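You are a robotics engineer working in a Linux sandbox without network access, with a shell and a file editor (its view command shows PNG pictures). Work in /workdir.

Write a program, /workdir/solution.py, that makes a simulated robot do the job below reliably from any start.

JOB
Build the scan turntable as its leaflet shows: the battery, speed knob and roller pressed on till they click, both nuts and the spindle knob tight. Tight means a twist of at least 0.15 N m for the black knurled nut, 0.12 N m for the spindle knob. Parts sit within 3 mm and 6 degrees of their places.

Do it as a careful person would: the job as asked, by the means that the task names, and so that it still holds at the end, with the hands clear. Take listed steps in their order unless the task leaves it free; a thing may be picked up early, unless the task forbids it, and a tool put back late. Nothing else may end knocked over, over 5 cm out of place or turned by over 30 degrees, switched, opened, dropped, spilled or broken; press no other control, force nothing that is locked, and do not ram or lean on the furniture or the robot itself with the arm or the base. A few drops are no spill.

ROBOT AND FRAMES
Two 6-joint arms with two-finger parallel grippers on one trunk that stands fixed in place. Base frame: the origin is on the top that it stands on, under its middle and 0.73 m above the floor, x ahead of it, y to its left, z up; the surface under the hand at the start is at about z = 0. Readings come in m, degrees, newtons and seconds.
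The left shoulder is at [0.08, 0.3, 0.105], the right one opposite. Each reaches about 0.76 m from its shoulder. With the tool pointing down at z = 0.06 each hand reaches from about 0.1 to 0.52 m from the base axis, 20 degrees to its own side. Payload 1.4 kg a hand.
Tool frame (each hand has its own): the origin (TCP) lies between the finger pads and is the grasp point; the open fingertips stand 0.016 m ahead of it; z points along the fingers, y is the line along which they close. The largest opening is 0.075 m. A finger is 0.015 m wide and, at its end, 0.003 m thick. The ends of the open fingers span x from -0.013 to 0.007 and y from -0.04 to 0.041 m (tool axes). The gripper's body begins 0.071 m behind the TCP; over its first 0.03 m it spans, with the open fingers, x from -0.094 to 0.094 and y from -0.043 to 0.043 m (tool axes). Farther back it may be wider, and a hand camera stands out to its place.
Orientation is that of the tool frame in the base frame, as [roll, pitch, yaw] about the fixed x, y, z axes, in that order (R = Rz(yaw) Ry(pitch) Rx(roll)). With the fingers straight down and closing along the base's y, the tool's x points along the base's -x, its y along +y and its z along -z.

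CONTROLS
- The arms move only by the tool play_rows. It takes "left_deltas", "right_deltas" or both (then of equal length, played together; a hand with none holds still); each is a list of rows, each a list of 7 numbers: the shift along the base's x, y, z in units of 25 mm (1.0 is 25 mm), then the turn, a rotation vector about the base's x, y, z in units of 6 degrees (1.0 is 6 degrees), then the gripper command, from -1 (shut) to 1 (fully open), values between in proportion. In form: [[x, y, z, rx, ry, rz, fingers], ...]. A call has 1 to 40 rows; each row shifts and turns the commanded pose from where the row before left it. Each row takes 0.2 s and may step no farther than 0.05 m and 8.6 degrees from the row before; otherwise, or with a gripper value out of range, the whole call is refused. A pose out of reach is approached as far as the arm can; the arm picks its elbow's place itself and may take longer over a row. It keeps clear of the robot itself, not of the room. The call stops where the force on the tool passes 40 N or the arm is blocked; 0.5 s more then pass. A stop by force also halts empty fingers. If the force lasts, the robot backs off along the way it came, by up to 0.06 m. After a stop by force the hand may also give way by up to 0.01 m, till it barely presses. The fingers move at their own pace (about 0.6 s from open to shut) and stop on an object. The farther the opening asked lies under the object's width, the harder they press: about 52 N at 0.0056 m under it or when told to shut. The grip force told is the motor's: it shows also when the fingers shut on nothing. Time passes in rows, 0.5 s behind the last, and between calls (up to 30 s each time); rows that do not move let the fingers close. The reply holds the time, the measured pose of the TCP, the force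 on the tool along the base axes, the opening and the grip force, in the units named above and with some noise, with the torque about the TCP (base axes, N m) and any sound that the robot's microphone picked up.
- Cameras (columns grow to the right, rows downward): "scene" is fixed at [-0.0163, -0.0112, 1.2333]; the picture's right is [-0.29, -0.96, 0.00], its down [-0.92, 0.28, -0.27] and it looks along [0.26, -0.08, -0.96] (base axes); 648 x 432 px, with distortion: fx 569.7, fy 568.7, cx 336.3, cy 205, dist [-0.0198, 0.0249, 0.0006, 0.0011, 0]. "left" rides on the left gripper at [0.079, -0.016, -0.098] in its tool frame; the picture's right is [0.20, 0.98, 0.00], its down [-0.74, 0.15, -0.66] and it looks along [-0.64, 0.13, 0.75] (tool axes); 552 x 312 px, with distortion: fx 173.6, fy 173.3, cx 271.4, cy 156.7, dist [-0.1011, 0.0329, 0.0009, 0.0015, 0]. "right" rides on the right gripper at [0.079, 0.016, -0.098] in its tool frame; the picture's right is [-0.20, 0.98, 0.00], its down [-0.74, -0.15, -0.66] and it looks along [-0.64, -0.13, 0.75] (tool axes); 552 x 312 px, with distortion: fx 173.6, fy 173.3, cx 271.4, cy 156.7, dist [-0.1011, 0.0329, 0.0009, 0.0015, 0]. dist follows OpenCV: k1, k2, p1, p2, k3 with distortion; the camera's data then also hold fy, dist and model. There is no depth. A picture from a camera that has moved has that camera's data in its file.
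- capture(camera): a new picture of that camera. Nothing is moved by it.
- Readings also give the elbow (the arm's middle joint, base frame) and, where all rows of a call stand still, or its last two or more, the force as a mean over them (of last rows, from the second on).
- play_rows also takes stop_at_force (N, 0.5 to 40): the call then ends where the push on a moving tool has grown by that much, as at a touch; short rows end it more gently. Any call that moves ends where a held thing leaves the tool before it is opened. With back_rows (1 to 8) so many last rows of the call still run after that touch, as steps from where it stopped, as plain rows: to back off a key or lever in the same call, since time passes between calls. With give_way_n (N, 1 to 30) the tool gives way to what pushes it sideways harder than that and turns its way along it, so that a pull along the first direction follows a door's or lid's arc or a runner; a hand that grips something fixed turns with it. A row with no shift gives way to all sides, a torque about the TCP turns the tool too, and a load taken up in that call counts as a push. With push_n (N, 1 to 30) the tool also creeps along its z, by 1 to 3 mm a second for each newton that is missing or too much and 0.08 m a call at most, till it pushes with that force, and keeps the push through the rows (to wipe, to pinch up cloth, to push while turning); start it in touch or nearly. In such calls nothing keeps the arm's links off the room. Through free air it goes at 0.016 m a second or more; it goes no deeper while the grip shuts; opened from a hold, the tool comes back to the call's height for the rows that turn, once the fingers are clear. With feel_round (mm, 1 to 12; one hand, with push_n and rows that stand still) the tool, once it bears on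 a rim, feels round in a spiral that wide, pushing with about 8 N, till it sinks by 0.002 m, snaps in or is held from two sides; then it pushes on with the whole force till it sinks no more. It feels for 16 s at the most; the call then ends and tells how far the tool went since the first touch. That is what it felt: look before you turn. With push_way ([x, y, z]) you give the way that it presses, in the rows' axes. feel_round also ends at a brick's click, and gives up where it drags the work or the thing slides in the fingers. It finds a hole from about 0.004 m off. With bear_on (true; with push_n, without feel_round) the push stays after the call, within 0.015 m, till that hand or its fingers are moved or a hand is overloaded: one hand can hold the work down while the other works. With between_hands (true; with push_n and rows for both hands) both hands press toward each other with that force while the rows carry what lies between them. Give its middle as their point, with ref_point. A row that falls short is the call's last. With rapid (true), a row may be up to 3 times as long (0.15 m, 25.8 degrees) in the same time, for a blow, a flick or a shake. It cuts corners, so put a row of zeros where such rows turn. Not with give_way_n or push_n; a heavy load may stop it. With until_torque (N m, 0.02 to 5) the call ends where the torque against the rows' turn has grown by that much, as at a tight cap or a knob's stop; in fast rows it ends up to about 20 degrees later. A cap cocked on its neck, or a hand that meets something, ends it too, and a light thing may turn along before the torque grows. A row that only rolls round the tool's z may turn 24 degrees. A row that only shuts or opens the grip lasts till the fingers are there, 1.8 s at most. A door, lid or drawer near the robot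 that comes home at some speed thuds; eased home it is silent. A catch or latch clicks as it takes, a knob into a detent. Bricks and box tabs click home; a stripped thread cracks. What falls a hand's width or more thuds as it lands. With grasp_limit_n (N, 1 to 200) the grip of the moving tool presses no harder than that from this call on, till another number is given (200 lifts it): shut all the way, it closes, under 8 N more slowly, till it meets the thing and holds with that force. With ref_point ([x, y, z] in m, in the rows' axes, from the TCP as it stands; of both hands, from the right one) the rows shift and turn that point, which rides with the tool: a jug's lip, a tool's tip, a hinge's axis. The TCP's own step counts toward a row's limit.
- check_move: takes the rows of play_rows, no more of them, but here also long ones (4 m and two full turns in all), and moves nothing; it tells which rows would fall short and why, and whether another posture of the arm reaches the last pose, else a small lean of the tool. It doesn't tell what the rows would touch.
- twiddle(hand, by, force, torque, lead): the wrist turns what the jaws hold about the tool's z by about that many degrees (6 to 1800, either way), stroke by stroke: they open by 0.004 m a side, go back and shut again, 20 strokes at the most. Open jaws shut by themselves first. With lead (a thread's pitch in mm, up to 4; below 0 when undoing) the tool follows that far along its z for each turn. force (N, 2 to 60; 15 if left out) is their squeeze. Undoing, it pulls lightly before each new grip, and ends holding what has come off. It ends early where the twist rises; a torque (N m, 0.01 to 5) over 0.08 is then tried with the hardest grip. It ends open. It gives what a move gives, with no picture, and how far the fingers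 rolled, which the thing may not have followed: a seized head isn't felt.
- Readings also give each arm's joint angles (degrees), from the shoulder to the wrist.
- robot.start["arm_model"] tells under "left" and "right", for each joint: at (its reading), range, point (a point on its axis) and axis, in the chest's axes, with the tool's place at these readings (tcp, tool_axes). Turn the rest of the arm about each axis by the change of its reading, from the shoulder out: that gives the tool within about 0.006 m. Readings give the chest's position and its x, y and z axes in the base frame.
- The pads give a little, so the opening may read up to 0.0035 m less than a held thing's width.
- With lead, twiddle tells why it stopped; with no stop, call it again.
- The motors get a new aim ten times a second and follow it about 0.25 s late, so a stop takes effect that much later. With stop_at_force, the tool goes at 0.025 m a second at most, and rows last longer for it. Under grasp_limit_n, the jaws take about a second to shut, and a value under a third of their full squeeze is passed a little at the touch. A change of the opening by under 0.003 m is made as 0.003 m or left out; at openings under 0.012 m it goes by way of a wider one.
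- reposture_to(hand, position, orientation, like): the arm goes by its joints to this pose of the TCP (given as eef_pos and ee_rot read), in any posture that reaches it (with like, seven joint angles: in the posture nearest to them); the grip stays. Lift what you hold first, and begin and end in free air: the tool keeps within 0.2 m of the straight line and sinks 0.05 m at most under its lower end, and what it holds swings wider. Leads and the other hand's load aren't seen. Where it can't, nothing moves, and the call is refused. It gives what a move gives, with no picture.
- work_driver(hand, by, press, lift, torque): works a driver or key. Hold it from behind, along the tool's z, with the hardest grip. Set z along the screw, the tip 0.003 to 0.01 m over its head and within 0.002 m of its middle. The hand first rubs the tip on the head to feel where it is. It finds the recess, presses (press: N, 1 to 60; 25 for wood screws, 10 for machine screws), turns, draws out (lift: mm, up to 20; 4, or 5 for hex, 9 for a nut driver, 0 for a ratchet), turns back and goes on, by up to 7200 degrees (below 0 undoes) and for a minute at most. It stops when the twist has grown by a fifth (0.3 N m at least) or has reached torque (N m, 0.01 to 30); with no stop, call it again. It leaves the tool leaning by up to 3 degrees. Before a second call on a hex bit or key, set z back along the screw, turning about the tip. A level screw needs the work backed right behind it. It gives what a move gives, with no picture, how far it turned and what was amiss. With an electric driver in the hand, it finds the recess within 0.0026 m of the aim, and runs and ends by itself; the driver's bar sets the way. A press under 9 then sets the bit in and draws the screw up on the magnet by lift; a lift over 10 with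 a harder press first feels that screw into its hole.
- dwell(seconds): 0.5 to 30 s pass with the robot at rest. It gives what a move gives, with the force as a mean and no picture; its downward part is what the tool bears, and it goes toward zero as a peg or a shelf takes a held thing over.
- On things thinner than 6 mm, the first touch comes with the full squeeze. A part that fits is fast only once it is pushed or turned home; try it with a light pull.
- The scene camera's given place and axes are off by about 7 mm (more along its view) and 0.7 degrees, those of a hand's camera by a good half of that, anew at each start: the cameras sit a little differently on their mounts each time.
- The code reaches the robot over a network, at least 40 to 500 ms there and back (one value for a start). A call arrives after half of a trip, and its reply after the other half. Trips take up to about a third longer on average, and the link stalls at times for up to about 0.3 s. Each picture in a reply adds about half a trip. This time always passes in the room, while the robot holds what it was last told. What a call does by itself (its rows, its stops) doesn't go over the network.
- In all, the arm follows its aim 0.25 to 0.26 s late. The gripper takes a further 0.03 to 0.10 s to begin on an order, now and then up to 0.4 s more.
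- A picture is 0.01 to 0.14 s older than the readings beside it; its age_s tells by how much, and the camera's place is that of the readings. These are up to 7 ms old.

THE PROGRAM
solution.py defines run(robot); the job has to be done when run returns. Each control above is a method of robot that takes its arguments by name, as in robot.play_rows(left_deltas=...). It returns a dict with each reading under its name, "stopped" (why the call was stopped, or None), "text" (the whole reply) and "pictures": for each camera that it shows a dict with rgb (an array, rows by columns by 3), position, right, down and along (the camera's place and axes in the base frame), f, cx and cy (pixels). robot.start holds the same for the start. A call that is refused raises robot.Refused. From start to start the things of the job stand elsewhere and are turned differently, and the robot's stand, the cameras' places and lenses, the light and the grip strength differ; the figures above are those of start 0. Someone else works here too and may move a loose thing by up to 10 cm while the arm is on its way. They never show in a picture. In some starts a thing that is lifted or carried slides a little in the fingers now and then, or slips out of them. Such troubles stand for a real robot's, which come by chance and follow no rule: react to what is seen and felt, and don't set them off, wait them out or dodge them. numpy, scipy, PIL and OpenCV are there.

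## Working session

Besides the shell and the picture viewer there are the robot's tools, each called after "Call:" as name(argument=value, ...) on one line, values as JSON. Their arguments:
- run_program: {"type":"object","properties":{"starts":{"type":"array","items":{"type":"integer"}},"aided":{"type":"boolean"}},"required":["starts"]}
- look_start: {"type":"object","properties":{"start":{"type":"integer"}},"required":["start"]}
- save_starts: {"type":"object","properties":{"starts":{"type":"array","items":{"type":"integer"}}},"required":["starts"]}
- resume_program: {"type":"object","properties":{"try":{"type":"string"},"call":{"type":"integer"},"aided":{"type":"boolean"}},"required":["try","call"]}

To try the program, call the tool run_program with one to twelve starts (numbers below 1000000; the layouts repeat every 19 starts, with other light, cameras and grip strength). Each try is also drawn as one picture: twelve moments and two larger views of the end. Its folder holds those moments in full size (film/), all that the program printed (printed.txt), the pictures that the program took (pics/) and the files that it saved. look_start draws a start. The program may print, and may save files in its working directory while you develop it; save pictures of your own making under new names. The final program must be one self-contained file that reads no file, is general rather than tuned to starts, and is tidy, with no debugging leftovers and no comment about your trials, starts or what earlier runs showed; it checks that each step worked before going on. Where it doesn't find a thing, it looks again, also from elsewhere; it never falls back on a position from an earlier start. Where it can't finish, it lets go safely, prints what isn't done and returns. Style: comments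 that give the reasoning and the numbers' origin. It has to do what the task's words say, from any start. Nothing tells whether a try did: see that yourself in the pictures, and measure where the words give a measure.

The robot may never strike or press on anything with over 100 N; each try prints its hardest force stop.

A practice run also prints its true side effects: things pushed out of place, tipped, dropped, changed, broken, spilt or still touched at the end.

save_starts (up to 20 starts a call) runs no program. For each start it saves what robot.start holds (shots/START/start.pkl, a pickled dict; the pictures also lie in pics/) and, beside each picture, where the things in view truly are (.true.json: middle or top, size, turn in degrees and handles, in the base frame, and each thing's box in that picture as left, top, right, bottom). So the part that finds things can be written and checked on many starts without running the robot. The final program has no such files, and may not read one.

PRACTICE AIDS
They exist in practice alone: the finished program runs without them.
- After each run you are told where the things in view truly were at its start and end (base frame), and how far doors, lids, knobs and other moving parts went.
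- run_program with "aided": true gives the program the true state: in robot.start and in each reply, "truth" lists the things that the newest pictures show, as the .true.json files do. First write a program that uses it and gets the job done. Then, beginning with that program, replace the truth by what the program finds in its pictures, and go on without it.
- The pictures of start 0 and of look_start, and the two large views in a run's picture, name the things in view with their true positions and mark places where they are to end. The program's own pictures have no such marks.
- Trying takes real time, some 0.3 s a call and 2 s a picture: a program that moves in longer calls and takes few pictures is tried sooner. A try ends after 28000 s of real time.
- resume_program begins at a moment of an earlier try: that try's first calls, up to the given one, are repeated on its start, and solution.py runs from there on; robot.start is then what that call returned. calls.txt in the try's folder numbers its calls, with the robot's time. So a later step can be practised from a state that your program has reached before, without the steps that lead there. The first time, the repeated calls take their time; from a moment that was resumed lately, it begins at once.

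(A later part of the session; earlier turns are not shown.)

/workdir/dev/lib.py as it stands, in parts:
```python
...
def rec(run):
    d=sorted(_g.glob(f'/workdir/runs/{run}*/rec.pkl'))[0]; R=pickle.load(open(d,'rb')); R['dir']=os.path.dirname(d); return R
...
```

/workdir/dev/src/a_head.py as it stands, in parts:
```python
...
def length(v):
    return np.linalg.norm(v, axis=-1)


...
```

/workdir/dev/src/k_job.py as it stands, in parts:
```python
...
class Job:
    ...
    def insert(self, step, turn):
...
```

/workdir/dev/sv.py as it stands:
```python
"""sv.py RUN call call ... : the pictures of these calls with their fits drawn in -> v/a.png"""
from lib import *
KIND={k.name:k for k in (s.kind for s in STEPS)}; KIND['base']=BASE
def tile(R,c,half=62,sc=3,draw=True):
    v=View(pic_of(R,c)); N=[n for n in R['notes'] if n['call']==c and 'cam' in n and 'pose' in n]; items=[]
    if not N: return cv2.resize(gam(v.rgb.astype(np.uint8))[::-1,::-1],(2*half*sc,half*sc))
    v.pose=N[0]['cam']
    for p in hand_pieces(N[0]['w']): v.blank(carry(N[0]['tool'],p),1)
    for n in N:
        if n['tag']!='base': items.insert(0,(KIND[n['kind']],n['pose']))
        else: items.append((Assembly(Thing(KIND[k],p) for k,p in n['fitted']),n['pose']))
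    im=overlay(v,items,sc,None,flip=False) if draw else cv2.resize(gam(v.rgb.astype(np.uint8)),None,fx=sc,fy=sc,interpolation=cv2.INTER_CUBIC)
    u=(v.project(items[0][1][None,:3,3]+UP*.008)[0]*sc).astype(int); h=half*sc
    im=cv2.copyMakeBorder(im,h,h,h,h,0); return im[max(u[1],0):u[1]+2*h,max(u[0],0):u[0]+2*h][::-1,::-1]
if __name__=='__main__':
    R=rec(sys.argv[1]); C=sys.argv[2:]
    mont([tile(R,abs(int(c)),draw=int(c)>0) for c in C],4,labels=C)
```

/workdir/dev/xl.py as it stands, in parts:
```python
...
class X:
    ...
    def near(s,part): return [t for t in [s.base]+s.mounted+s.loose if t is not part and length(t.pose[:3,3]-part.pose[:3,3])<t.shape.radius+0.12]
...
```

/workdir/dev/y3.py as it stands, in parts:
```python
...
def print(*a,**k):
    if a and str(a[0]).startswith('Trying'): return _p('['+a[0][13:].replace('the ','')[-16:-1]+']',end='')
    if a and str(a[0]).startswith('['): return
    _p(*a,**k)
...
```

```bash
cd /workdir/dev; cat src/e_scan.py
```

```text
# ---------------------------------------------------------------------------
# Finding things: each kind is drawn into the picture, to see where it explains the colours.
# ---------------------------------------------------------------------------

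# A tone is log brightness, log red over green, and log blue over green, all counted from the
# mat's, so that exposure and colour cast drop out.  These are the measured tones of upper faces.
TONES = {'white': (0.5, 0.31, 0.1), 'chrome': (0.2, 0.3, 0.1), 'metal': (0.05, 0.28, 0.11), 'grey': (-0.25, 0.28, 0.17),
         'dark': (-0.6, 0.24, 0.12), 'black': (-0.75, 0.23, 0.13), 'hole': (-1, 0.25, 0.12),
         'blue': (-0.22, -0.05, 0.62), 'green': (-0.25, -0.38, -0.28), 'print': (0.15, 0.08, -0.05),
         'yellow': (-0.05, 0.5, -1.1), 'orange': (-0.15, 0.98, -0.41), 'copper': (-0.1, 0.75, -0.25),
         'red': (-0.38, 1.41, 0.23), 'wood': (0.05, 0.57, -0.25), 'mirror': (0.28, 0.14, 0.07)}
SHADE = np.array([-0.4, -0.1, -0.05])  # What a side face differs by.
ROUGHLY = spread(3 * MM, 3 * DEG)
TONE_WEIGHTS = np.float32([1, 2.5, 2.5])  # Brightness varies 2.5 times as much as hue does.


def grown(mask, pixels):
    return cv2.dilate(mask.astype(np.uint8), cv2.getStructuringElement(cv2.MORPH_ELLIPSE, (2 * pixels + 1,) * 2)) > 0


def astray(place):
    """Whether a part at this place does not stand on the mat, as it does at first."""
    return lean_of(place) > 6 * DEG or place[2, 3] > 5 * MM


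def underneath(kind, place):
    """The point under the middle of a part at this place, at the height at which it rests."""
    return np.r_[carry(place, kind.middle[None])[0, :2], max(0.0, carry(place, kind.hull)[:, 2].min())]


class Sighting(Thing):
    """`gain` is how much of the picture's difference from bare mat the thing explains;
    `quality`, up to 1, how fully it does so, and how clear of other things it stands.  `worth`
    is how far it is believed, and `doubt` the covariance of its pose."""
    upside_down = False  # Then `pose` is that of an upright part with the same outline.

    def __init__(self, shape, place, gain=0.0, quality=0.5):
        super().__init__(shape, place)
        self.gain, self.quality, self.worth, self.doubt = gain, quality, quality, ROUGHLY

    @property
    def fallen(self):
        return self.upside_down or astray(self.pose)


class Scan:
    """The tones of a view, but for the pixels that the `known` convex pieces cover."""
    BORDER = 4

    def __init__(self, view, known=()):
        self.view = view = copy.copy(view)
        view.blind = view.blind.copy()
        for piece in known:
            view.blank(piece, 1)
        tones = np.log(view.rgb + 12) @ np.float32([[1 / 3, 1, 0], [1 / 3, -1, -1], [1 / 3, 0, 1]])
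        green = (tones[..., 1] < -0.15) & (np.abs(tones[..., 2] + 0.13) < 0.15)
        self.tones = tones - np.median(tones[green], 0) if green.any() else tones
        # Shadows only darken the mat; glare brightens it and washes out its colour.
        light, red, blue = cv2.split(cv2.GaussianBlur(self.tones, (0, 0), 0.8))
        yellow = (blue < -0.5) & (np.abs(red - 0.3) < 0.35) & (light > -0.38)
        self.open = np.float32((view.blind == 0) & ~self.yellow_line(yellow))
        self.mat = self.open * ((np.abs(blue) < 0.11) & (red > -0.17) & (light > -0.7)
                                & (red < np.interp(light, [-0.7, 0, 0.4], [0.06, 0.11, 0.23])))
        pure = self.open * ~grown(self.mat == 0, 1)
        self.backdrop = (cv2.GaussianBlur(self.tones * pure[..., None], (0, 0), 6)
                         / (cv2.GaussianBlur(pure, (0, 0), 6)[..., None] + 0.01))
        self.excess = (self.tones - self.backdrop) * TONE_WEIGHTS * self.open[..., None]

    def yellow_line(self, yellow):
        """The pixels of the line on the mat.  The idler's hub is yellow too, but only 35 mm wide."""
        labels = ndimage.label(yellow)[0]
        corners = [[[across.start, down.start], [across.stop, down.stop]] for down, across in ndimage.find_objects(labels)]
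        long = [label for label, ends in enumerate(corners, 1) if length(np.subtract(*self.view.on_plane(ends))) > 0.08]
        return grown(np.isin(labels, long), 2)

    def draw(self, shape, place):
        """A patch with the thing's tones times their cover, the cover, and the patch's corner."""
        faces = []
        for solid, piece in zip(shape.solids, Thing(shape, place).pieces):
            # Of a ball, or of a solid that does not stand level, most of what shows faces up.
            level, tone = abs(place[2, 2]) > 0.9 and not isinstance(solid, Ball), np.array(TONES[solid.colour])
            top = [(piece[piece[:, 2] > piece[:, 2].max() - MM], tone)]
            faces.append([(piece, tone + SHADE * level)] + top * int(level))
        faces = sum(sorted(faces, key=lambda solid: -length(solid[0][0].mean(0) - self.view.eye)), [])
        faces += [(carry(place, points), TONES[colour]) for points, colour in shape.patches if place[2, 2] > 0.9]
        pixels = self.view.project(np.vstack([points for points, _ in faces]))
        low = np.floor(pixels.min(0)).astype(int) - self.BORDER
        size = np.minimum(np.ceil(pixels.max(0)).astype(int) + self.BORDER + 1 - low, self.view.size)
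        fine = 3 if size.max() < 50 else 1
        patch = np.zeros((*size[::-1] * fine, 4), np.float32)
        outlines = np.split(((pixels - low + 0.5) * fine).astype(np.int32), np.cumsum([len(points) for points, _ in faces]))
        for outline, (_, tone) in zip(outlines, faces):
            cv2.fillConvexPoly(patch, cv2.convexHull(outline), (*tone, 1))
        patch = cv2.GaussianBlur(cv2.resize(patch, size, interpolation=cv2.INTER_AREA), (0, 0), 0.7)
        return patch[..., :3], patch[..., 3], low

    @staticmethod
    def window(image, low, high):
        """Part of an image; it is zero beyond the image's edges."""
        return cv2.warpAffine(image, np.float32([[1, 0, -low[0]], [0, 1, -low[1]]]), high - low, flags=cv2.INTER_NEAREST)

    def is_bare(self, thing, share=0.65):
        """Whether the picture shows the mat where this thing would be."""
        _, cover, low = self.draw(thing.shape, thing.pose)
        return (self.window(self.mat, low, low + cover.shape[::-1]) * cover).sum() > share * cover.sum()

    def lacks(self, thing):
        """Whether a thing is gone.  Glare may give it the mat's tone, but leaves its edges."""
        return self.is_bare(thing) and Fit(self.view, thing.shape, thing.pose, spread(1.5 * MM, 1 * DEG)).match < 0.5

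    def match(self, shape, place, reach, count=1):
        """The best sightings of a thing within `reach` pixels of this place."""
        tones, cover, low = self.draw(shape, place)
        high = low + cover.shape[::-1]
        excess, visible, mat = (self.window(image, low - reach, high + reach) for image in (self.excess, self.open, self.mat))
        expected = (tones - cover[..., None] * self.window(self.backdrop, low, high).mean((0, 1))) * TONE_WEIGHTS
        power, body = (expected * expected).sum(2), cover > 0.1
        rim = grown(body, 3) & ~grown(body, 1)
        total = lambda image, kernel: cv2.matchTemplate(image, kernel.astype(np.float32), cv2.TM_CCORR)
        gain = 2 * total(excess, expected) - total(visible, power)
        quality = (gain / np.maximum(total((excess * excess).sum(2), body), 0.6 * power.sum() + 1e-3)
                   * np.minimum(1, total(mat, rim) / np.maximum(0.85 * total(visible, rim), 0.5 * rim.sum() + 1)))
        score = np.maximum(gain, 0) * quality
        rows, columns = np.nonzero(score == cv2.dilate(score, np.ones((7, 7))))
        best = np.argsort(-quality[rows, columns])[:count]
        middle = carry(place, shape.middle[None])
        moved = self.view.on_plane(self.view.project(middle) + np.c_[columns[best], rows[best]] - reach, middle[0, 2])
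        return [Sighting(shape, shifted(place, shift), gain[at], quality[at])
                for shift, at in zip(moved - middle, zip(rows[best], columns[best]))]

    def search(self, shape, postures, wanted, tile=64, least=0.45):
        """Sightings of a shape in any of these postures, wherever `wanted` holds for its middle.
        Within a tile of the picture a thing looks much the same, wherever it is."""
        found = []
        for corner in itertools.product(*(range(0, size, tile) for size in self.view.size)):
            corners = corner + tile * np.array([[0.5, 0.5], [0, 0], [0, 1], [1, 0], [1, 1]])
            spots = self.view.on_plane(corners, carry(postures[0], shape.middle[None])[0, 2])
            if wanted(spots).any() and self.window(self.open - self.mat, *corners[1::3].astype(int)).sum() > 8:
                for posture in postures:
                    for seen in self.match(shape, shifted(posture, spots[0] * [1, 1, 0]), tile // 2 + 2, 3):
                        if seen.quality > least - 0.2 and wanted(seen.pose[:3, 3]):
                            found += self.match(shape, seen.pose, 3)
        return [seen for seen in found if seen.quality > least]

    def evidence(self, colours, solids):
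        """For each pixel, from -1 to 1, how much better one of these colours explains it than the mat does,
        with these solids (convex pieces and their colours) on it.  A face may be lit or in the shade."""
        expected = np.array([self.backdrop] * 2)
        for piece, colour in sorted(solids, key=lambda solid: solid[0][:, 2].max()):
            for image, look in zip(expected, (colour, colour.replace('metal', 'dark'))):  # Metal mirrors the plate.
                cv2.fillConvexPoly(image, cv2.convexHull(self.view.project(piece).round().astype(np.int32)), TONES[look])
        misfit = lambda tones: length(np.maximum(np.abs(self.tones - tones - SHADE / 2) - np.abs(SHADE) / 2, 0) * TONE_WEIGHTS)
        behind, own = (1 - self.mat) * misfit(expected).min(0), np.min([misfit(TONES[colour]) for colour in colours], 0)
        return cv2.GaussianBlur(np.float32(self.open * (behind - own) / np.maximum(behind + own, 0.3)), (0, 0), 0.7)

    def news(self, earlier):
        """For each pixel, how plainly something has turned up there since an earlier scan by the same camera."""
        change = cv2.GaussianBlur((self.tones - earlier.tones) * TONE_WEIGHTS, (0, 0), 1)
        return np.float32(length(change) * (self.open - self.mat) * earlier.open)

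    def strangers(self, things):
        """Blocks over the patches that are neither mat, nor the yellow line, nor one of these things.
        Larger patches than the platter's are floor or wall."""
        labels = ndimage.label(ndimage.binary_opening((self.open > self.mat) & (self.tones[..., 2] > -0.4), np.ones((3, 3))))[0]
        for thing in things:
            pixels = np.clip(self.view.project(np.vstack(thing.pieces)), 0, self.view.size - 1).astype(int)
            labels[np.isin(labels, labels[pixels[:, 1], pixels[:, 0]])] = 0
        patches = [np.argwhere(labels == label)[:, ::-1] for label in np.unique(labels)[1:]]
        return [self.view.on_plane(pixels, 10 * MM) + 15 * MM * UP for pixels in patches if 20 < len(pixels) < 4000]


def overlap(a, b):
    """Whether two things on the table would take up the same room."""
    ends = [np.vstack(thing.pieces)[:, :2].astype(np.float32) / MM for thing in (a, b)]
    return cv2.intersectConvexConvex(*map(cv2.convexHull, ends))[0] > 20


def likeliest(sightings):
    """The best sightings that can all be true at once."""
    kept = []
    for seen in sorted(sightings, key=lambda seen: -seen.gain * seen.quality):
        if not any(overlap(seen, other) for other in kept):
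            kept.append(seen)
    return kept


def skin(kind, count=240):
    """For each solid of a part: evenly strewn points on its outside, their normals, and its colours."""
    hulls = [ConvexHull(piece) for piece in kind.pieces]
    for solid, hull in zip(kind.solids, hulls):
        corners = hull.points[hull.simplices]
        areas = length(np.cross(corners[:, 1] - corners[:, 0], corners[:, 2] - corners[:, 0]))
        faces = np.searchsorted(np.cumsum(areas), np.arange(0, areas.sum(), 2 * sum(h.area for h in hulls) / count))
        points, normals = (RANDOM.dirichlet([1, 1, 1], len(faces))[..., None] * corners[faces]).sum(1), hull.equations[faces, :3]
        outside = ~np.any([other.hides(points, 1 * MM * normals + 1e-9) for other in kind.solids], 0)
        prints = [colour for _, colour in kind.patches if colour != 'hole']
        yield points[outside], normals[outside], [solid.colour] + prints


def is_reversed(kind, place, scans):
    """Whether these scans show a part's mark on the other end than it has in this pose.  Over the middle of
    a plain end the log brightness varies by under 0.03, over a marked one by over 0.07."""
    middle = 0.45 * np.ptp(kind.hull, axis=0) / 2 * (np.argwhere(np.ones((9, 9, 1))) / 4 - [1, 1, 0])
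    votes = 0.0
    for scan, (end, height) in itertools.product(scans, kind.ends.items()):
        points = carry(place, middle + height * UP)
        pixels, facing = scan.view.project(points), end * unit(scan.view.eye - points[0]) @ place[:3, 2]
        if facing > 0.25 and scan.view.shows(pixels).all():
            note('end', end=end, facing=facing, std=sample(scan.tones[..., 0], pixels).std())  # DEV
            votes += end * kind.marked * facing ** 2 * np.clip(sample(scan.tones[..., 0], pixels).std() - 0.05, -0.03, 0.03)
    return votes < 0


def find_stray(kind, scans, solids, others, near):
    """A part that lies anyhow within some 2 cm of a point on the table or the build, from pictures of it
    from several sides.  Random poses are bred toward those that cover most of its colours in all of them
    and stay out of the known solids, and then also toward those whose edges fit."""
    parts, terrain = list(skin(kind)), Terrain([piece for piece, _ in solids])
    outside = np.vstack([points for points, _, _ in parts])
    maps = [(scan.view, points, normals, scan.evidence(colours, solids))
            for points, normals, colours in parts if 'mirror' not in colours for scan in scans]

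    def cover(places):
        total = 0
        for view, points, normals, image in maps:
            facing = np.maximum(unit(carry(inverse(places), view.eye[None])) @ normals.T, 0)[:, 0]
            total += (facing * sample(image, view.project(carry(places, points)))).sum(1)
        sunk = terrain.distance(carry(places, outside[::3]) + 3 * MM * UP) == 0
        return 4 * total / len(outside) / len(scans) - sunk.mean(1)  # A body's mean outline is a quarter of its skin.

    def breed(posture, sway):
        places = posture[None]
        width = np.array([0.012, 0.012, (0.012 + near[2] / 3) * sway, 15 * DEG * sway, 15 * DEG * sway, 20 * DEG])
        for count, blur in (400, 0), (100, 0), (60, 0), (100, 2), (100, 1.5), (60, 1.2), (60, 1):
            steps = width * RANDOM.normal(size=(count, 6))
            places = np.vstack([places, nudged(RANDOM.choice(places, count) @ pose(kind.middle), steps) @ pose(-kind.middle)])
            worth = cover(places)
            if blur:
                worth += 1.5 * np.mean([edge_scores(scan.view, kind, places[0], places, others, blur) for scan in scans], 0)
            places, width = places[np.argsort(-worth)[:4]], np.minimum(width, [8 * MM] * 3 + [30 * DEG] * 3) * 0.72
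        return worth.max() - 0.1 * sway - (lean_of(places[0]) > 135 * DEG), places[0], sway

    # Each family starts with another posture and heading.  Most parts rest level, on the mat or on the plate.
    heights = {0, PLATE * MM, near[2]} if terrain.distance(near) < 0.03 else {0}
    postures = [(raised(rest, height), 0.1) for rest in kind.rests for height in heights]
    postures += [(raised(kind.resting(yaw, lean), near[2] / 2 + 5 * MM), 1) for yaw in kind.sides for lean in (20, 60, 110)]
    families = [breed(standing(*near[:2], heading * DEG) @ posture, sway) for posture, sway in postures for heading in range(0, 360, 45)]
    options = []
    for worth, place, sway in sorted(families, key=lambda family: -family[0])[:4]:
        doubt = spread(1.5 * MM, np.array([4 * sway, 4 * sway, 4]) * DEG, arm=-place[:3, :3] @ kind.middle)
        matches = []
        for scan in scans:
            fit = Fit(scan.view, kind, place, doubt, others)
            place, doubt, matches = fit.pose, fit.doubt + spread(0.7 * MM, 0.5 * DEG), matches + [fit.match]
        options.append((worth + np.mean(matches), Sighting(kind, place, cover(place[None])[0], np.mean(matches))))
        options[-1][1].doubt = doubt
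    part = max(options, key=lambda option: option[0])[1]
    if is_reversed(kind, part.pose, scans):
        part.upside_down = lean_of(part.pose) < 45 * DEG
        part.pose = part.pose if part.upside_down else part.pose @ kind.flip
    return part
```

```bash
cd /workdir/dev; python sv.py 046_start301 -214 -339 -414 339 >/dev/null 2>&1; ls /workdir/runs/046_start301/ /workdir/runs/046_start301/pics | head -20; python t100.py 046_start301 0 240 land low held base peck sink press rock 2>&1 | cut -c1-200 | grep -i "idler\|spindle" | head -40
```

```text
/workdir/runs/046_start301/:
calls.txt
ck_127.pkl
ck_159.pkl
ck_183.pkl
ck_209.pkl
ck_236.pkl
ck_58.pkl
film
film.png
pics
printed.txt
rec.pkl
solution.py

/workdir/runs/046_start301/pics:
000_left.json
000_left.png
000_right.json
000_right.png
62 ident nut -> spindle knob 1.03 1.00 [411.9, 174.6, -0.2]
101 ident spindle knob -> spindle knob 1.97 0.98 [224.8, 15.8, -0.0]
132 ident spindle knob -> spindle knob 1.60 1.00 [224.3, 17.1, 0.1]
214 ident spindle knob -> spindle knob 1.10 1.00 [416.2, 174.9, 1.7]
```

View /workdir/v/a.png

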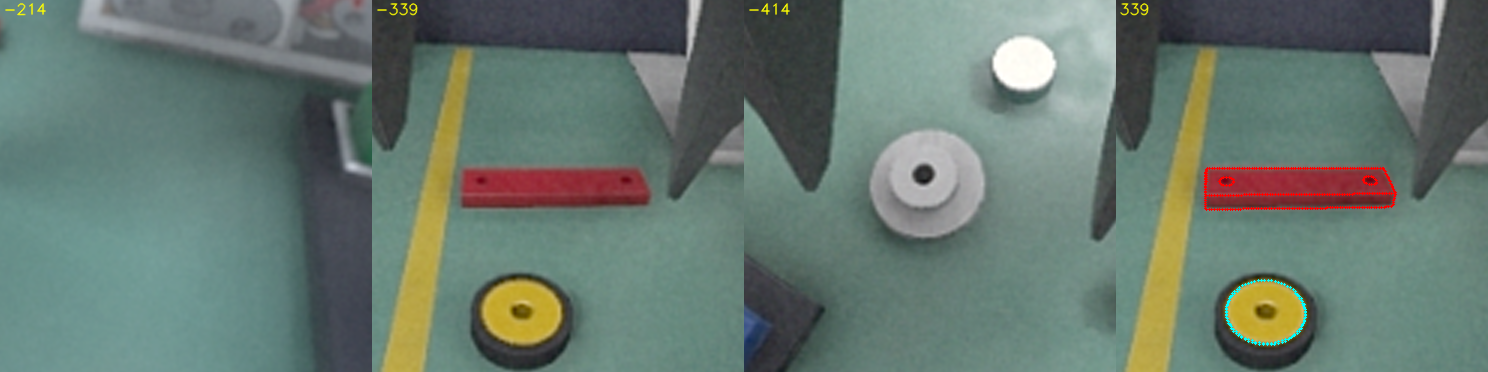

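```bash
cd /workdir/dev; cat lib.py | head -60; cat t106.py; python - <<'E'
import pickle,sys
sys.path.insert(0,'.')
from lib import *
R=rec('046_start301')
print(R.keys())
for c in (62,214):
    r=R['log'][c-1][2]; print(r.keys()); print(r.get('truth'))
E
```

```text
import os; os.environ['OMP_NUM_THREADS']='1'; os.environ['OPENBLAS_NUM_THREADS']='1'
import glob as _g, pickle, json, time, sys
for _f in sorted(_g.glob('/workdir/dev/src/*.py')): exec(compile(open(_f).read(),_f,'exec'))
from vw import load,mont,gam,zoom
np.set_printoptions(precision=2,suppress=True,linewidth=200)
def overlay(v,items,sc=3,pad=10,others=(),flip=True):
    im=cv2.resize(gam(v.rgb.astype(np.uint8)),None,fx=sc,fy=sc,interpolation=cv2.INTER_CUBIC); U=[]
    for (sh,pl),col in zip(items,itertools.cycle([(255,0,0),(0,255,255),(255,255,0)])):
        uv=v.edge_marks(sh,pl,others)[1]; U.append(uv)
        for u in uv: cv2.circle(im,tuple(((u+.5)*sc-.5).round().astype(int)),1,col,-1)
    uv=np.vstack(U)
    if len(uv) and pad is not None:
        lo=np.maximum((uv.min(0)-pad)*sc,0).astype(int); hi=((uv.max(0)+pad)*sc).astype(int); im=im[lo[1]:hi[1],lo[0]:hi[0]]
    return im[::-1,::-1] if flip else im
def rec(run):
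    d=sorted(_g.glob(f'/workdir/runs/{run}*/rec.pkl'))[0]; R=pickle.load(open(d,'rb')); R['dir']=os.path.dirname(d); return R
def pic_of(R,call):
    """picture of the given call (1-based)"""
    name,kw,r,_=R['log'][call-1]; cam=kw['camera']; p=dict(r['pictures'][cam])
    files=sorted((f for f in _g.glob(R['dir']+'/pics/*_%s.png'%cam) if not os.path.basename(f).startswith('000')),key=lambda f:int(os.path.basename(f).split('_')[0]))
    later=sum(l[0]=='capture' and l[1]['camera']==cam for l in R['log'][call:])
    p['rgb']=cv2.imread(files[-1-later])[:,:,::-1]; return p
def note(*a,**k): NOTES.append((a,k))
NOTES=[]
from lib import *
import glob,os,re
KIND={k.name:k for k in (s.kind for s in STEPS)}
O=[]
for d in sorted(glob.glob('../runs/03[2-9]_*')+glob.glob('../runs/04[0-9]_*')):
    try: R=rec(os.path.basename(d))
    except Exception as e: continue
    N=R['notes']; name=os.path.basename(d)
    for i,n in enumerate(N):
        if n['tag']=='inspect' and 'm1' in n and not n['match']>max(.45,n['m1']-.12):
            k=KIND[n['kind']]; P=n['pose']; F=nudged(P,n['off']); p=k.level*UP[None]
            dlt=(carry(F,p)-carry(P,p))[0]; s=unit(carry(P,p)[0]-n['cam'][:3,3])
            nxt=[m for m in N[i+1:] if m['tag'] in('inspect','setback','move')][:1]
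            print(name,n['call'],n['kind'],'%.2f %.2f'%(n['match'],n['m1']),'cross %.1f dz %.1f tilt %.0f view %.0f'%(length(np.cross(dlt,s))*1e3,dlt[2]*1e3,np.degrees(length(n['off'][3:5])),np.degrees(np.arccos(-s[2]))),[(m['tag'],round(m.get('match',0),2)) for m in nxt])
    for i,(n,kw,rep,t) in enumerate(R['log']):
        if n=='play_rows' and rep and 'out of reach' in rep.get('text',''):
            side=[k for k in kw if k.endswith('deltas')][0][:-7]
            tb=[[l.strip().split(', in ')[-1] for l in m['tb'].split('\n') if 'File' in l][2:] for m in N if m['tag']=='setback' and 0<=m['call']-i<=3]
            O.append((name,i+1,side,len(kw[side+'_deltas']),np.round(rep[side+'_eef_pos'],2).tolist(),np.round(rep[side+'_joint angles']).astype(int).tolist(),re.search(r'\(row[^;]*',rep['text']).group(0),tb[:1]))
for o in O: print(*o)
dict_keys(['start', 'log', 'notes', 'dir'])
dict_keys(['stopped', 'text', 'taken', 'truth', 'pictures'])
[{'name': 'turntable base', 'centre': [0.439, -0.145, 0.048], 'size': [0.25, 0.14, 0.097], 'yaw': -94.0, 'tilt': 0, 'foot_top_z': [0.0, 0.097]}, {'name': 'speed controller', 'centre': [0.16, -0.291, 0.016], 'size': [0.046, 0.036, 0.031], 'yaw': 134.0, 'tilt': 0, 'foot_top_z': [0.0, 0.031]}, {'name': 'can motor', 'centre': [0.457, 0.034, 0.02], 'size': [0.026, 0.026, 0.039], 'yaw': 36.0, 'tilt': 0, 'foot_top_z': [0.0, 0.039]}, {'name': 'idler wheel', 'centre': [0.416, 0.178, 0.006], 'size': [0.044, 0.044, 0.012], 'yaw': 1.0, 'tilt': 0, 'foot_top_z': [0.0, 0.012]}, {'name': 'drum wheel', 'centre': [0.304, 0.0, 0.011], 'size': [0.056, 0.056, 0.022], 'yaw': -93.0, 'tilt': 0, 'foot_top_z': [0.0, 0.022]}, {'name': 'ball post', 'centre': [0.278, -0.188, 0.026], 'size': [0.018, 0.018, 0.052], 'yaw': 39.0, 'tilt': 0, 'foot_top_z': [0.0, 0.052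]}, {'name': 'motor bridge', 'centre': [0.514, 0.155, 0.005], 'size': [0.026, 0.11, 0.01], 'yaw': -176.0, 'tilt': 0, 'foot_top_z': [0.0, 0.01]}, {'name': 'scan platter', 'centre': [0.462, -0.384, 0.011], 'size': [0.128, 0.128, 0.022], 'yaw': -85.0, 'tilt': 0, 'foot_top_z': [0.0, 0.022]}, {'name': 'marker peg', 'centre': [0.359, -0.51, 0.022], 'size': [0.016, 0.016, 0.044], 'yaw': 176.0, 'tilt': 0, 'foot_top_z': [0.0, 0.045]}, {'name': 'marker peg', 'centre': [0.326, -0.261, 0.022], 'size': [0.016, 0.016, 0.044], 'yaw': 19.0, 'tilt': 0, 'foot_top_z': [0.0, 0.045]}, {'name': 'marker peg', 'centre': [0.149, -0.235, 0.022], 'size': [0.016, 0.016, 0.044], 'yaw': 147.0, 'tilt': 0, 'foot_top_z': [0.0, 0.045]}, {'name': 'battery pack', 'centre': [0.223, -0.092, 0.01], 'size': [0.052, 0.03, 0.02], 'yaw': 121.0, 'tilt': 0, 'foot_top_z': [0.0, 0.02]}, {'name': 'speed knob', 'centre': [0.114, -0.194, 0.008], 'size': [0.02, 0.02, 0.015], 'yaw': 59.0, 'tilt': 0, 'foot_top_z': [0.0, 0.015]}, {'name': 'drive roller', 'centre': [0.386, 0.109, 0.007], 'size': [0.016, 0.016, 0.013], 'yaw': 100.0, 'tilt': 0, 'foot_top_z': [0.0, 0.013]}, {'name': 'black knurled nut', 'centre': [0.31, 0.114, 0.008], 'size': [0.022, 0.022, 0.016], 'yaw': -17.0, 'tilt': 0, 'foot_top_z': [0.0, 0.016]}, {'name': 'spindle knob', 'centre': [0.225, 0.016, 0.008], 'size': [0.034, 0.034, 0.015], 'yaw': -72.0, 'tilt': 0, 'foot_top_z': [0.0, 0.015]}]
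dict_keys(['stopped', 'text', 'taken', 'truth', 'pictures'])
[{'name': 'turntable base', 'centre': [0.439, -0.145, 0.048], 'size': [0.25, 0.14, 0.097], 'yaw': -94.0, 'tilt': 0, 'foot_top_z': [0.0, 0.097]}, {'name': 'speed controller', 'centre': [0.412, -0.055, 0.03], 'size': [0.046, 0.036, 0.031], 'yaw': 86.0, 'tilt': 0, 'foot_top_z': [0.014, 0.045]}, {'name': 'can motor', 'centre': [0.441, -0.117, 0.034], 'size': [0.026, 0.026, 0.039], 'yaw': 77.0, 'tilt': 0, 'foot_top_z': [0.014, 0.053]}, {'name': 'idler wheel', 'centre': [0.416, 0.178, 0.006], 'size': [0.044, 0.044, 0.012], 'yaw': 1.0, 'tilt': 0, 'foot_top_z': [0.0, 0.012]}, {'name': 'drum wheel', 'centre': [0.304, 0.0, 0.011], 'size': [0.056, 0.056, 0.022], 'yaw': -93.0, 'tilt': 0, 'foot_top_z': [0.0, 0.022]}, {'name': 'motor bridge', 'centre': [0.514, 0.155, 0.005], 'size': [0.026, 0.11, 0.01], 'yaw': -176.0, 'tilt': 0, 'foot_top_z': [0.0, 0.01]}, {'name': 'scan platter', 'centre': [0.462, -0.384, 0.011], 'size': [0.128, 0.128, 0.022], 'yaw': -85.0, 'tilt': 0, 'foot_top_z': [0.0, 0.022]}, {'name': 'marker peg', 'centre': [0.359, -0.51, 0.022], 'size': [0.016, 0.016, 0.044], 'yaw': 176.0, 'tilt': 0, 'foot_top_z': [0.0, 0.045]}, {'name': 'battery pack', 'centre': [0.484, -0.06, 0.024], 'size': [0.052, 0.03, 0.02], 'yaw': 86.0, 'tilt': 0, 'foot_top_z': [0.014, 0.034]}, {'name': 'speed knob', 'centre': [0.412, -0.055, 0.043], 'size': [0.02, 0.02, 0.015], 'yaw': 159.0, 'tilt': 0, 'foot_top_z': [0.035, 0.05]}, {'name': 'drive roller', 'centre': [0.386, 0.109, 0.007], 'size': [0.016, 0.016, 0.013], 'yaw': 100.0, 'tilt': 0, 'foot_top_z': [0.0, 0.013]}, {'name': 'black knurled nut', 'centre': [0.31, 0.114, 0.008], 'size': [0.022, 0.022, 0.016], 'yaw': -17.0, 'tilt': 0, 'foot_top_z': [0.0, 0.016]}, {'name': 'spindle knob', 'centre':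 [0.225, 0.016, 0.008], 'size': [0.034, 0.034, 0.015], 'yaw': -72.0, 'tilt': 0, 'foot_top_z': [0.0, 0.015]}, {'name': 'gripper finger', 'centre': [0.298, 0.319, 0.031], 'size': [0.019, 0.032, 0.062], 'yaw': 94.0, 'tilt': 0, 'foot_top_z': [0.0, 0.062]}, {'name': 'toothed rack', 'centre': [0.387, 0.345, 0.016], 'size': [0.056, 0.011, 0.032], 'yaw': 86.0, 'tilt': 0, 'foot_top_z': [0.0, 0.032]}, {'name': 'slotted cover', 'centre': [0.482, 0.355, 0.015], 'size': [0.116, 0.082, 0.006], 'yaw': -90.0, 'tilt': 0, 'foot_top_z': [0.012, 0.018]}]
```

```bash
cd /workdir/dev; cat > t107.py <<'E'
from lib import *
import glob,os,collections
NAME={'speed controller':'speed controller','can motor':'motor','idler wheel':'idler','drum wheel':'drum','ball post':'ball post','motor bridge':'bridge','scan platter':'platter','marker peg':'marker peg','battery pack':'battery','speed knob':'speed knob','drive roller':'roller','black knurled nut':'nut','spindle knob':'spindle knob'}
T=collections.Counter(); W=collections.Counter()
for d in sorted(glob.glob('../runs/03[6-9]_*')+glob.glob('../runs/04[0-9]_*')):
    try: R=rec(os.path.basename(d))
    except Exception as e: continue
    name=os.path.basename(d)
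    tr=[(i+1,t) for i,l in enumerate(R['log']) if l[2] and l[2].get('truth') for t in l[2]['truth']]
    C=np.array([t['centre'][:2] for _,t in tr]); I=np.array([i for i,_ in tr])
    for n in R['notes']:
        if n['tag']=='ident' and min(n['match'],n['score']-.15)>.58:
            col=n['score']-n['match']-.1*(n['kind']==n['was'])
            p=n['pose'][:2,3]; dd=length(C-p); near=np.nonzero(dd<.02)[0]
            if not len(near): lab='?'
            else:
                j=near[np.argmin(np.abs(I[near]-n['call'])+dd[near]*1000)]; t=tr[j][1]['name']
                lab='ok' if NAME.get(t)==n['kind'] else ('wrong' if t in NAME else 'foreign')
                if lab=='wrong': W[(name,n['kind'],t)]+=1; 
                if lab=='wrong': print(name,n['call'],n['kind'],'is',t,'%.2f col %.2f'%(n['match'],col),'dcall',I[j]-n['call'],'d %.0f'%(dd[j]*1e3))
            T[(lab,int(np.clip(np.floor(col*5),-1,4)))]+=1
for lab in 'ok','wrong','foreign','?': print(lab,[T[(lab,b)] for b in range(-1,5)])
E
python t107.py
```

```text
040_start44 562 nut is ball post 0.95 col 0.89 dcall -257 d 3
040_start44 571 nut is ball post 0.98 col 0.87 dcall -266 d 5
042_start113 58 spindle knob is marker peg 0.61 col 0.14 dcall 0 d 17
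042_start113 321 nut is ball post 0.95 col 0.12 dcall 0 d 5
042_start70 86 spindle knob is drum wheel 0.66 col 0.55 dcall 0 d 13
046_start301 62 spindle knob is idler wheel 1.00 col 0.03 dcall 0 d 5
046_start301 214 spindle knob is idler wheel 1.00 col 0.00 dcall 0 d 3
046_start301 339 spindle knob is idler wheel 1.00 col -0.01 dcall 0 d 3
046_start301 414 spindle knob is idler wheel 1.00 col 0.00 dcall 0 d 2
046_start301 502 spindle knob is idler wheel 1.00 col -0.00 dcall 0 d 3
046_start301 648 spindle knob is idler wheel 1.00 col 0.00 dcall 0 d 3
046_start301 821 spindle knob is idler wheel 1.00 col -0.00 dcall 0 d 1
046_start301 981 spindle knob is idler wheel 1.00 col -0.01 dcall 0 d 2
046_start301 1155 spindle knob is idler wheel 1.00 col -0.01 dcall 0 d 2
046_start301 1308 spindle knob is idler wheel 1.00 col -0.01 dcall 0 d 1
046_start351 165 spindle knob is can motor 1.00 col 0.00 dcall 0 d 20
ok [6, 18, 34, 149, 429, 1550]
wrong [6, 7, 0, 1, 0, 2]
foreign [0, 1, 9, 39, 18, 2]
? [0, 9, 27, 38, 48, 146]
```

```bash
cd /workdir/dev; python t106.py 2>&1 | cut -c1-250 | head -70
```

```text
032_start20 839 marker peg 0.32 0.84 cross 11.5 dz -18.0 tilt 1 view 21 [('inspect', np.float64(0.55))]
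032_start20 843 marker peg 0.55 0.81 cross 3.7 dz -5.0 tilt 0 view 19 [('inspect', np.float64(0.85))]
032_start23 395 ball post 0.65 0.89 cross 3.0 dz -0.5 tilt 2 view 8 [('inspect', np.float64(0.81))]
032_start26 907 marker peg 0.32 0.87 cross 6.2 dz -13.6 tilt 2 view 48 [('inspect', np.float64(0.33))]
032_start26 910 marker peg 0.33 0.90 cross 7.7 dz -7.0 tilt 4 view 42 [('inspect', np.float64(0.51))]
032_start26 913 marker peg 0.51 0.85 cross 8.0 dz 1.8 tilt 3 view 26 [('setback', 0)]
032_start27 320 ball post 0.66 0.93 cross 2.1 dz -0.8 tilt 8 view 11 [('inspect', np.float64(0.82))]
032_start32 131 motor 0.71 0.83 cross 1.5 dz -2.0 tilt 6 view 43 [('inspect', np.float64(0.71))]
032_start36 916 marker peg 0.57 0.88 cross 3.1 dz 2.0 tilt 1 view 14 [('inspect', np.float64(0.77))]
032_start37 257 motor 0.62 0.79 cross 1.6 dz -3.3 tilt 5 view 44 [('inspect', np.float64(0.86))]
036_start14 148 motor 0.50 0.67 cross 10.4 dz -6.1 tilt 1 view 45 [('inspect', np.float64(0.4))]
036_start14 151 motor 0.40 0.50 cross 11.0 dz -9.9 tilt 2 view 50 [('inspect', np.float64(0.4))]
036_start14 154 motor 0.40 0.53 cross 13.8 dz -4.9 tilt 5 view 34 [('setback', 0)]
036_start41 190 motor 0.52 0.74 cross 1.7 dz 0.9 tilt 7 view 40 [('inspect', np.float64(0.76))]
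036_start41 195 motor 0.76 0.88 cross 3.4 dz 36.9 tilt 7 view 17 [('inspect', np.float64(0.83))]
037_start42 94 ball post 0.67 0.91 cross 3.0 dz -1.2 tilt 1 view 6 [('inspect', np.float64(0.62))]
037_start42 97 ball post 0.62 0.80 cross 8.5 dz 7.4 tilt 14 view 20 [('inspect', np.float64(0.86))]
038_start49 252 ball post 0.64 0.79 cross 8.6 dz 8.0 tilt 14 view 21 [('inspect', np.float64(0.63))]
038_start49 910 marker peg 0.38 0.42 cross 3.8 dz -2.2 tilt 3 view 19 [('inspect', np.float64(0.53))]
038_start49 913 marker peg 0.53 0.90 cross 16.3 dz 3.8 tilt 1 view 49 [('inspect', np.float64(0.4))]
038_start49 916 marker peg 0.40 0.92 cross 21.1 dz -0.6 tilt 3 view 51 [('setback', 0)]
038_start53 876 marker peg 0.72 0.86 cross 0.4 dz -0.0 tilt 3 view 21 [('inspect', np.float64(0.9))]
038_start54 913 marker peg 0.71 0.86 cross 0.5 dz 6.7 tilt 3 view 12 [('inspect', np.float64(0.83))]
040_start44 984 marker peg 0.78 0.94 cross 0.9 dz -2.9 tilt 3 view 53 [('inspect', np.float64(0.95))]
042_start105 1674 ball post 0.56 0.94 cross 3.3 dz -3.0 tilt 3 view 6 [('inspect', np.float64(0.72))]
042_start110 130 motor 0.58 0.73 cross 0.7 dz 0.2 tilt 7 view 38 [('inspect', np.float64(0.84))]
042_start110 1275 marker peg 0.75 0.88 cross 1.1 dz 8.1 tilt 8 view 20 [('inspect', np.float64(0.9))]
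042_start111 158 motor 0.63 0.78 cross 1.2 dz 0.9 tilt 6 view 50 [('inspect', np.float64(0.74))]
042_start209 273 ball post 0.70 0.83 cross 7.5 dz 12.9 tilt 14 view 21 [('inspect', np.float64(0.73))]
042_start209 868 marker peg 0.74 0.90 cross 1.7 dz 8.9 tilt 7 view 13 [('inspect', np.float64(0.91))]
042_start65 321 ball post 0.67 0.87 cross 2.1 dz 3.9 tilt 8 view 13 [('inspect', np.float64(0.71))]
042_start65 845 marker peg 0.62 0.77 cross 9.2 dz -11.9 tilt 2 view 19 [('inspect', np.float64(0.84))]
042_start68 337 ball post 0.70 0.90 cross 2.1 dz 2.5 tilt 6 view 15 [('inspect', np.float64(0.79))]
042_start70 134 motor 0.71 0.85 cross 1.4 dz 2.2 tilt 7 view 45 [('inspect', np.float64(0.74))]
046_start300 125 motor 0.64 0.82 cross 1.4 dz -0.7 tilt 8 view 37 [('inspect', np.float64(0.83))]
046_start316 328 ball post 0.74 0.89 cross 2.2 dz -0.2 tilt 7 view 22 [('inspect', np.float64(0.71))]
046_start328 999 marker peg 0.69 0.83 cross 1.0 dz 4.5 tilt 6 view 20 [('inspect', np.float64(0.91))]
046_start351 150 motor 0.61 0.73 cross 1.6 dz -1.8 tilt 5 view 47 [('inspect', np.float64(0.57))]
046_start351 154 motor 0.57 0.80 cross 0.9 dz 0.1 tilt 8 view 38 [('inspect', np.float64(0.62))]
046_start351 157 motor 0.62 0.92 cross 1.8 dz -10.5 tilt 2 view 51 [('setback', 0)]
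046_start357 188 motor 0.64 0.83 cross 0.4 dz 3.6 tilt 8 view 34 [('inspect', np.float64(0.79))]
032_start36 186 left 7 [0.13, -0.22, 0.03] [77, 36, 0, 86, 21, 70, -18] (row 2: the arm would meet the robot's body []
033_start3 200 left 9 [0.1, -0.04, 0.03] [81, 16, 0, 106, 54, 72, -75] (row 9: the arm would meet the robot's body []
033_start5 264 left 1 [0.43, 0.13, 0.02] [27, 17, 0, 110, 27, 104, 38] (row 1: the arm can't take that pose from this posture []
035_start0 256 left 1 [0.42, -0.19, 0.06] [40, 64, 0, 44, 50, 43, 114] (row 1: the arm can't take that pose from this posture [['stand_up', 'pick', 'set_fingers', 'follow']]
036_start42 364 right 40 [0.16, -0.31, 0.11] [37, -9, 0, 131, 87, 106, -24] (row 3: joint 4 at its end (1 is at the shoulder) [['advance', 'set_down', 'bring', 'travel', 'cross', 'follow']]
036_start42 366 right 5 [0.15, -0.31, 0.1] [37, -6, 0, 131, 87, 106, -23] (row 5: joint 4 at its end (1 is at the shoulder) [['advance', 'set_down', 'bring', 'travel', 'cross', 'follow']]
036_start42 367 right 40 [0.14, -0.3, 0.13] [-26, -35, 0, 127, 88, 82, 13] (row 34: the arm would meet the robot's body [['put_back', 'set_down', 'bring', 'travel', 'cross', 'follow']]
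036_start42 370 right 40 [0.14, -0.31, 0.13] [-26, -37, 0, 127, 87, 84, 13] (row 34: the arm would meet the robot's body [['put_back', 'set_down', 'bring', 'travel', 'cross', 'follow']]
036_start42 373 right 39 [0.14, -0.3, 0.13] [-24, -36, 0, 128, 87, 83, 15] (row 31: the arm would meet the robot's body [['put_back', 'set_down', 'bring', 'travel', 'cross', 'follow']]
036_start42 374 right 32 [0.14, -0.32, 0.18] [31, -63, 0, 124, 87, 106, -25] (row 19: joint 4 at its end (1 is at the shoulder) [['put_back', 'set_down', 'bring', 'travel', 'cross', 'follow']]
036_start42 376 right 33 [0.14, -0.3, 0.13] [-27, -30, 0, 128, 87, 82, 12] (row 25: the arm would meet the robot's body [['put_back', 'set_down', 'bring', 'travel', 'cross', 'follow']]
036_start42 379 right 33 [0.14, -0.31, 0.14] [-25, -38, 0, 127, 87, 84, 13] (row 24: the arm would meet the robot's body [['put_back', 'set_down', 'bring', 'travel', 'cross', 'follow']]
046_start318 302 right 40 [0.07, -0.08, 0.16] [108, -14, 0, 113, 73, 110, -35] (row 33: the arm would meet the robot's body [['advance', 'survey', 'peer', 'travel', 'cross', 'follow']]
046_start351 305 right 40 [0.04, -0.11, 0.11] [103, -8, 0, 115, 83, 85, -85] (row 39: the arm would meet the robot's body [['advance', 'survey', 'peer', 'travel', 'cross', 'follow']]
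046_start351 309 right 40 [0.04, -0.09, 0.11] [102, -4, 0, 112, 83, 84, -88] (row 39: the arm would meet the robot's body [['advance', 'survey', 'peer', 'travel', 'cross', 'follow']]
046_start351 313 right 40 [0.04, -0.12, 0.11] [102, -8, 0, 117, 82, 82, -83] (row 39: the arm would meet the robot's body [['advance', 'survey', 'peer', 'travel', 'cross', 'follow']]
046_start351 317 right 40 [0.04, -0.12, 0.11] [103, -8, 0, 116, 83, 81, -83] (row 39: the arm would meet the robot's body [['advance', 'survey', 'peer', 'travel', 'cross', 'follow']]
046_start351 321 right 40 [0.04, -0.1, 0.1] [102, -3, 0, 113, 81, 82, -84] (row 39: the arm would meet the robot's body [['advance', 'survey', 'peer', 'travel', 'cross', 'follow']]
046_start357 247 right 7 [0.14, -0.27, 0.03] [4, 7, 0, 135, 70, 84, 4] (row 6: the arm would meet the robot's body [['advance', 'pick', 'land', 'dip', 'slide', 'follow']]
```

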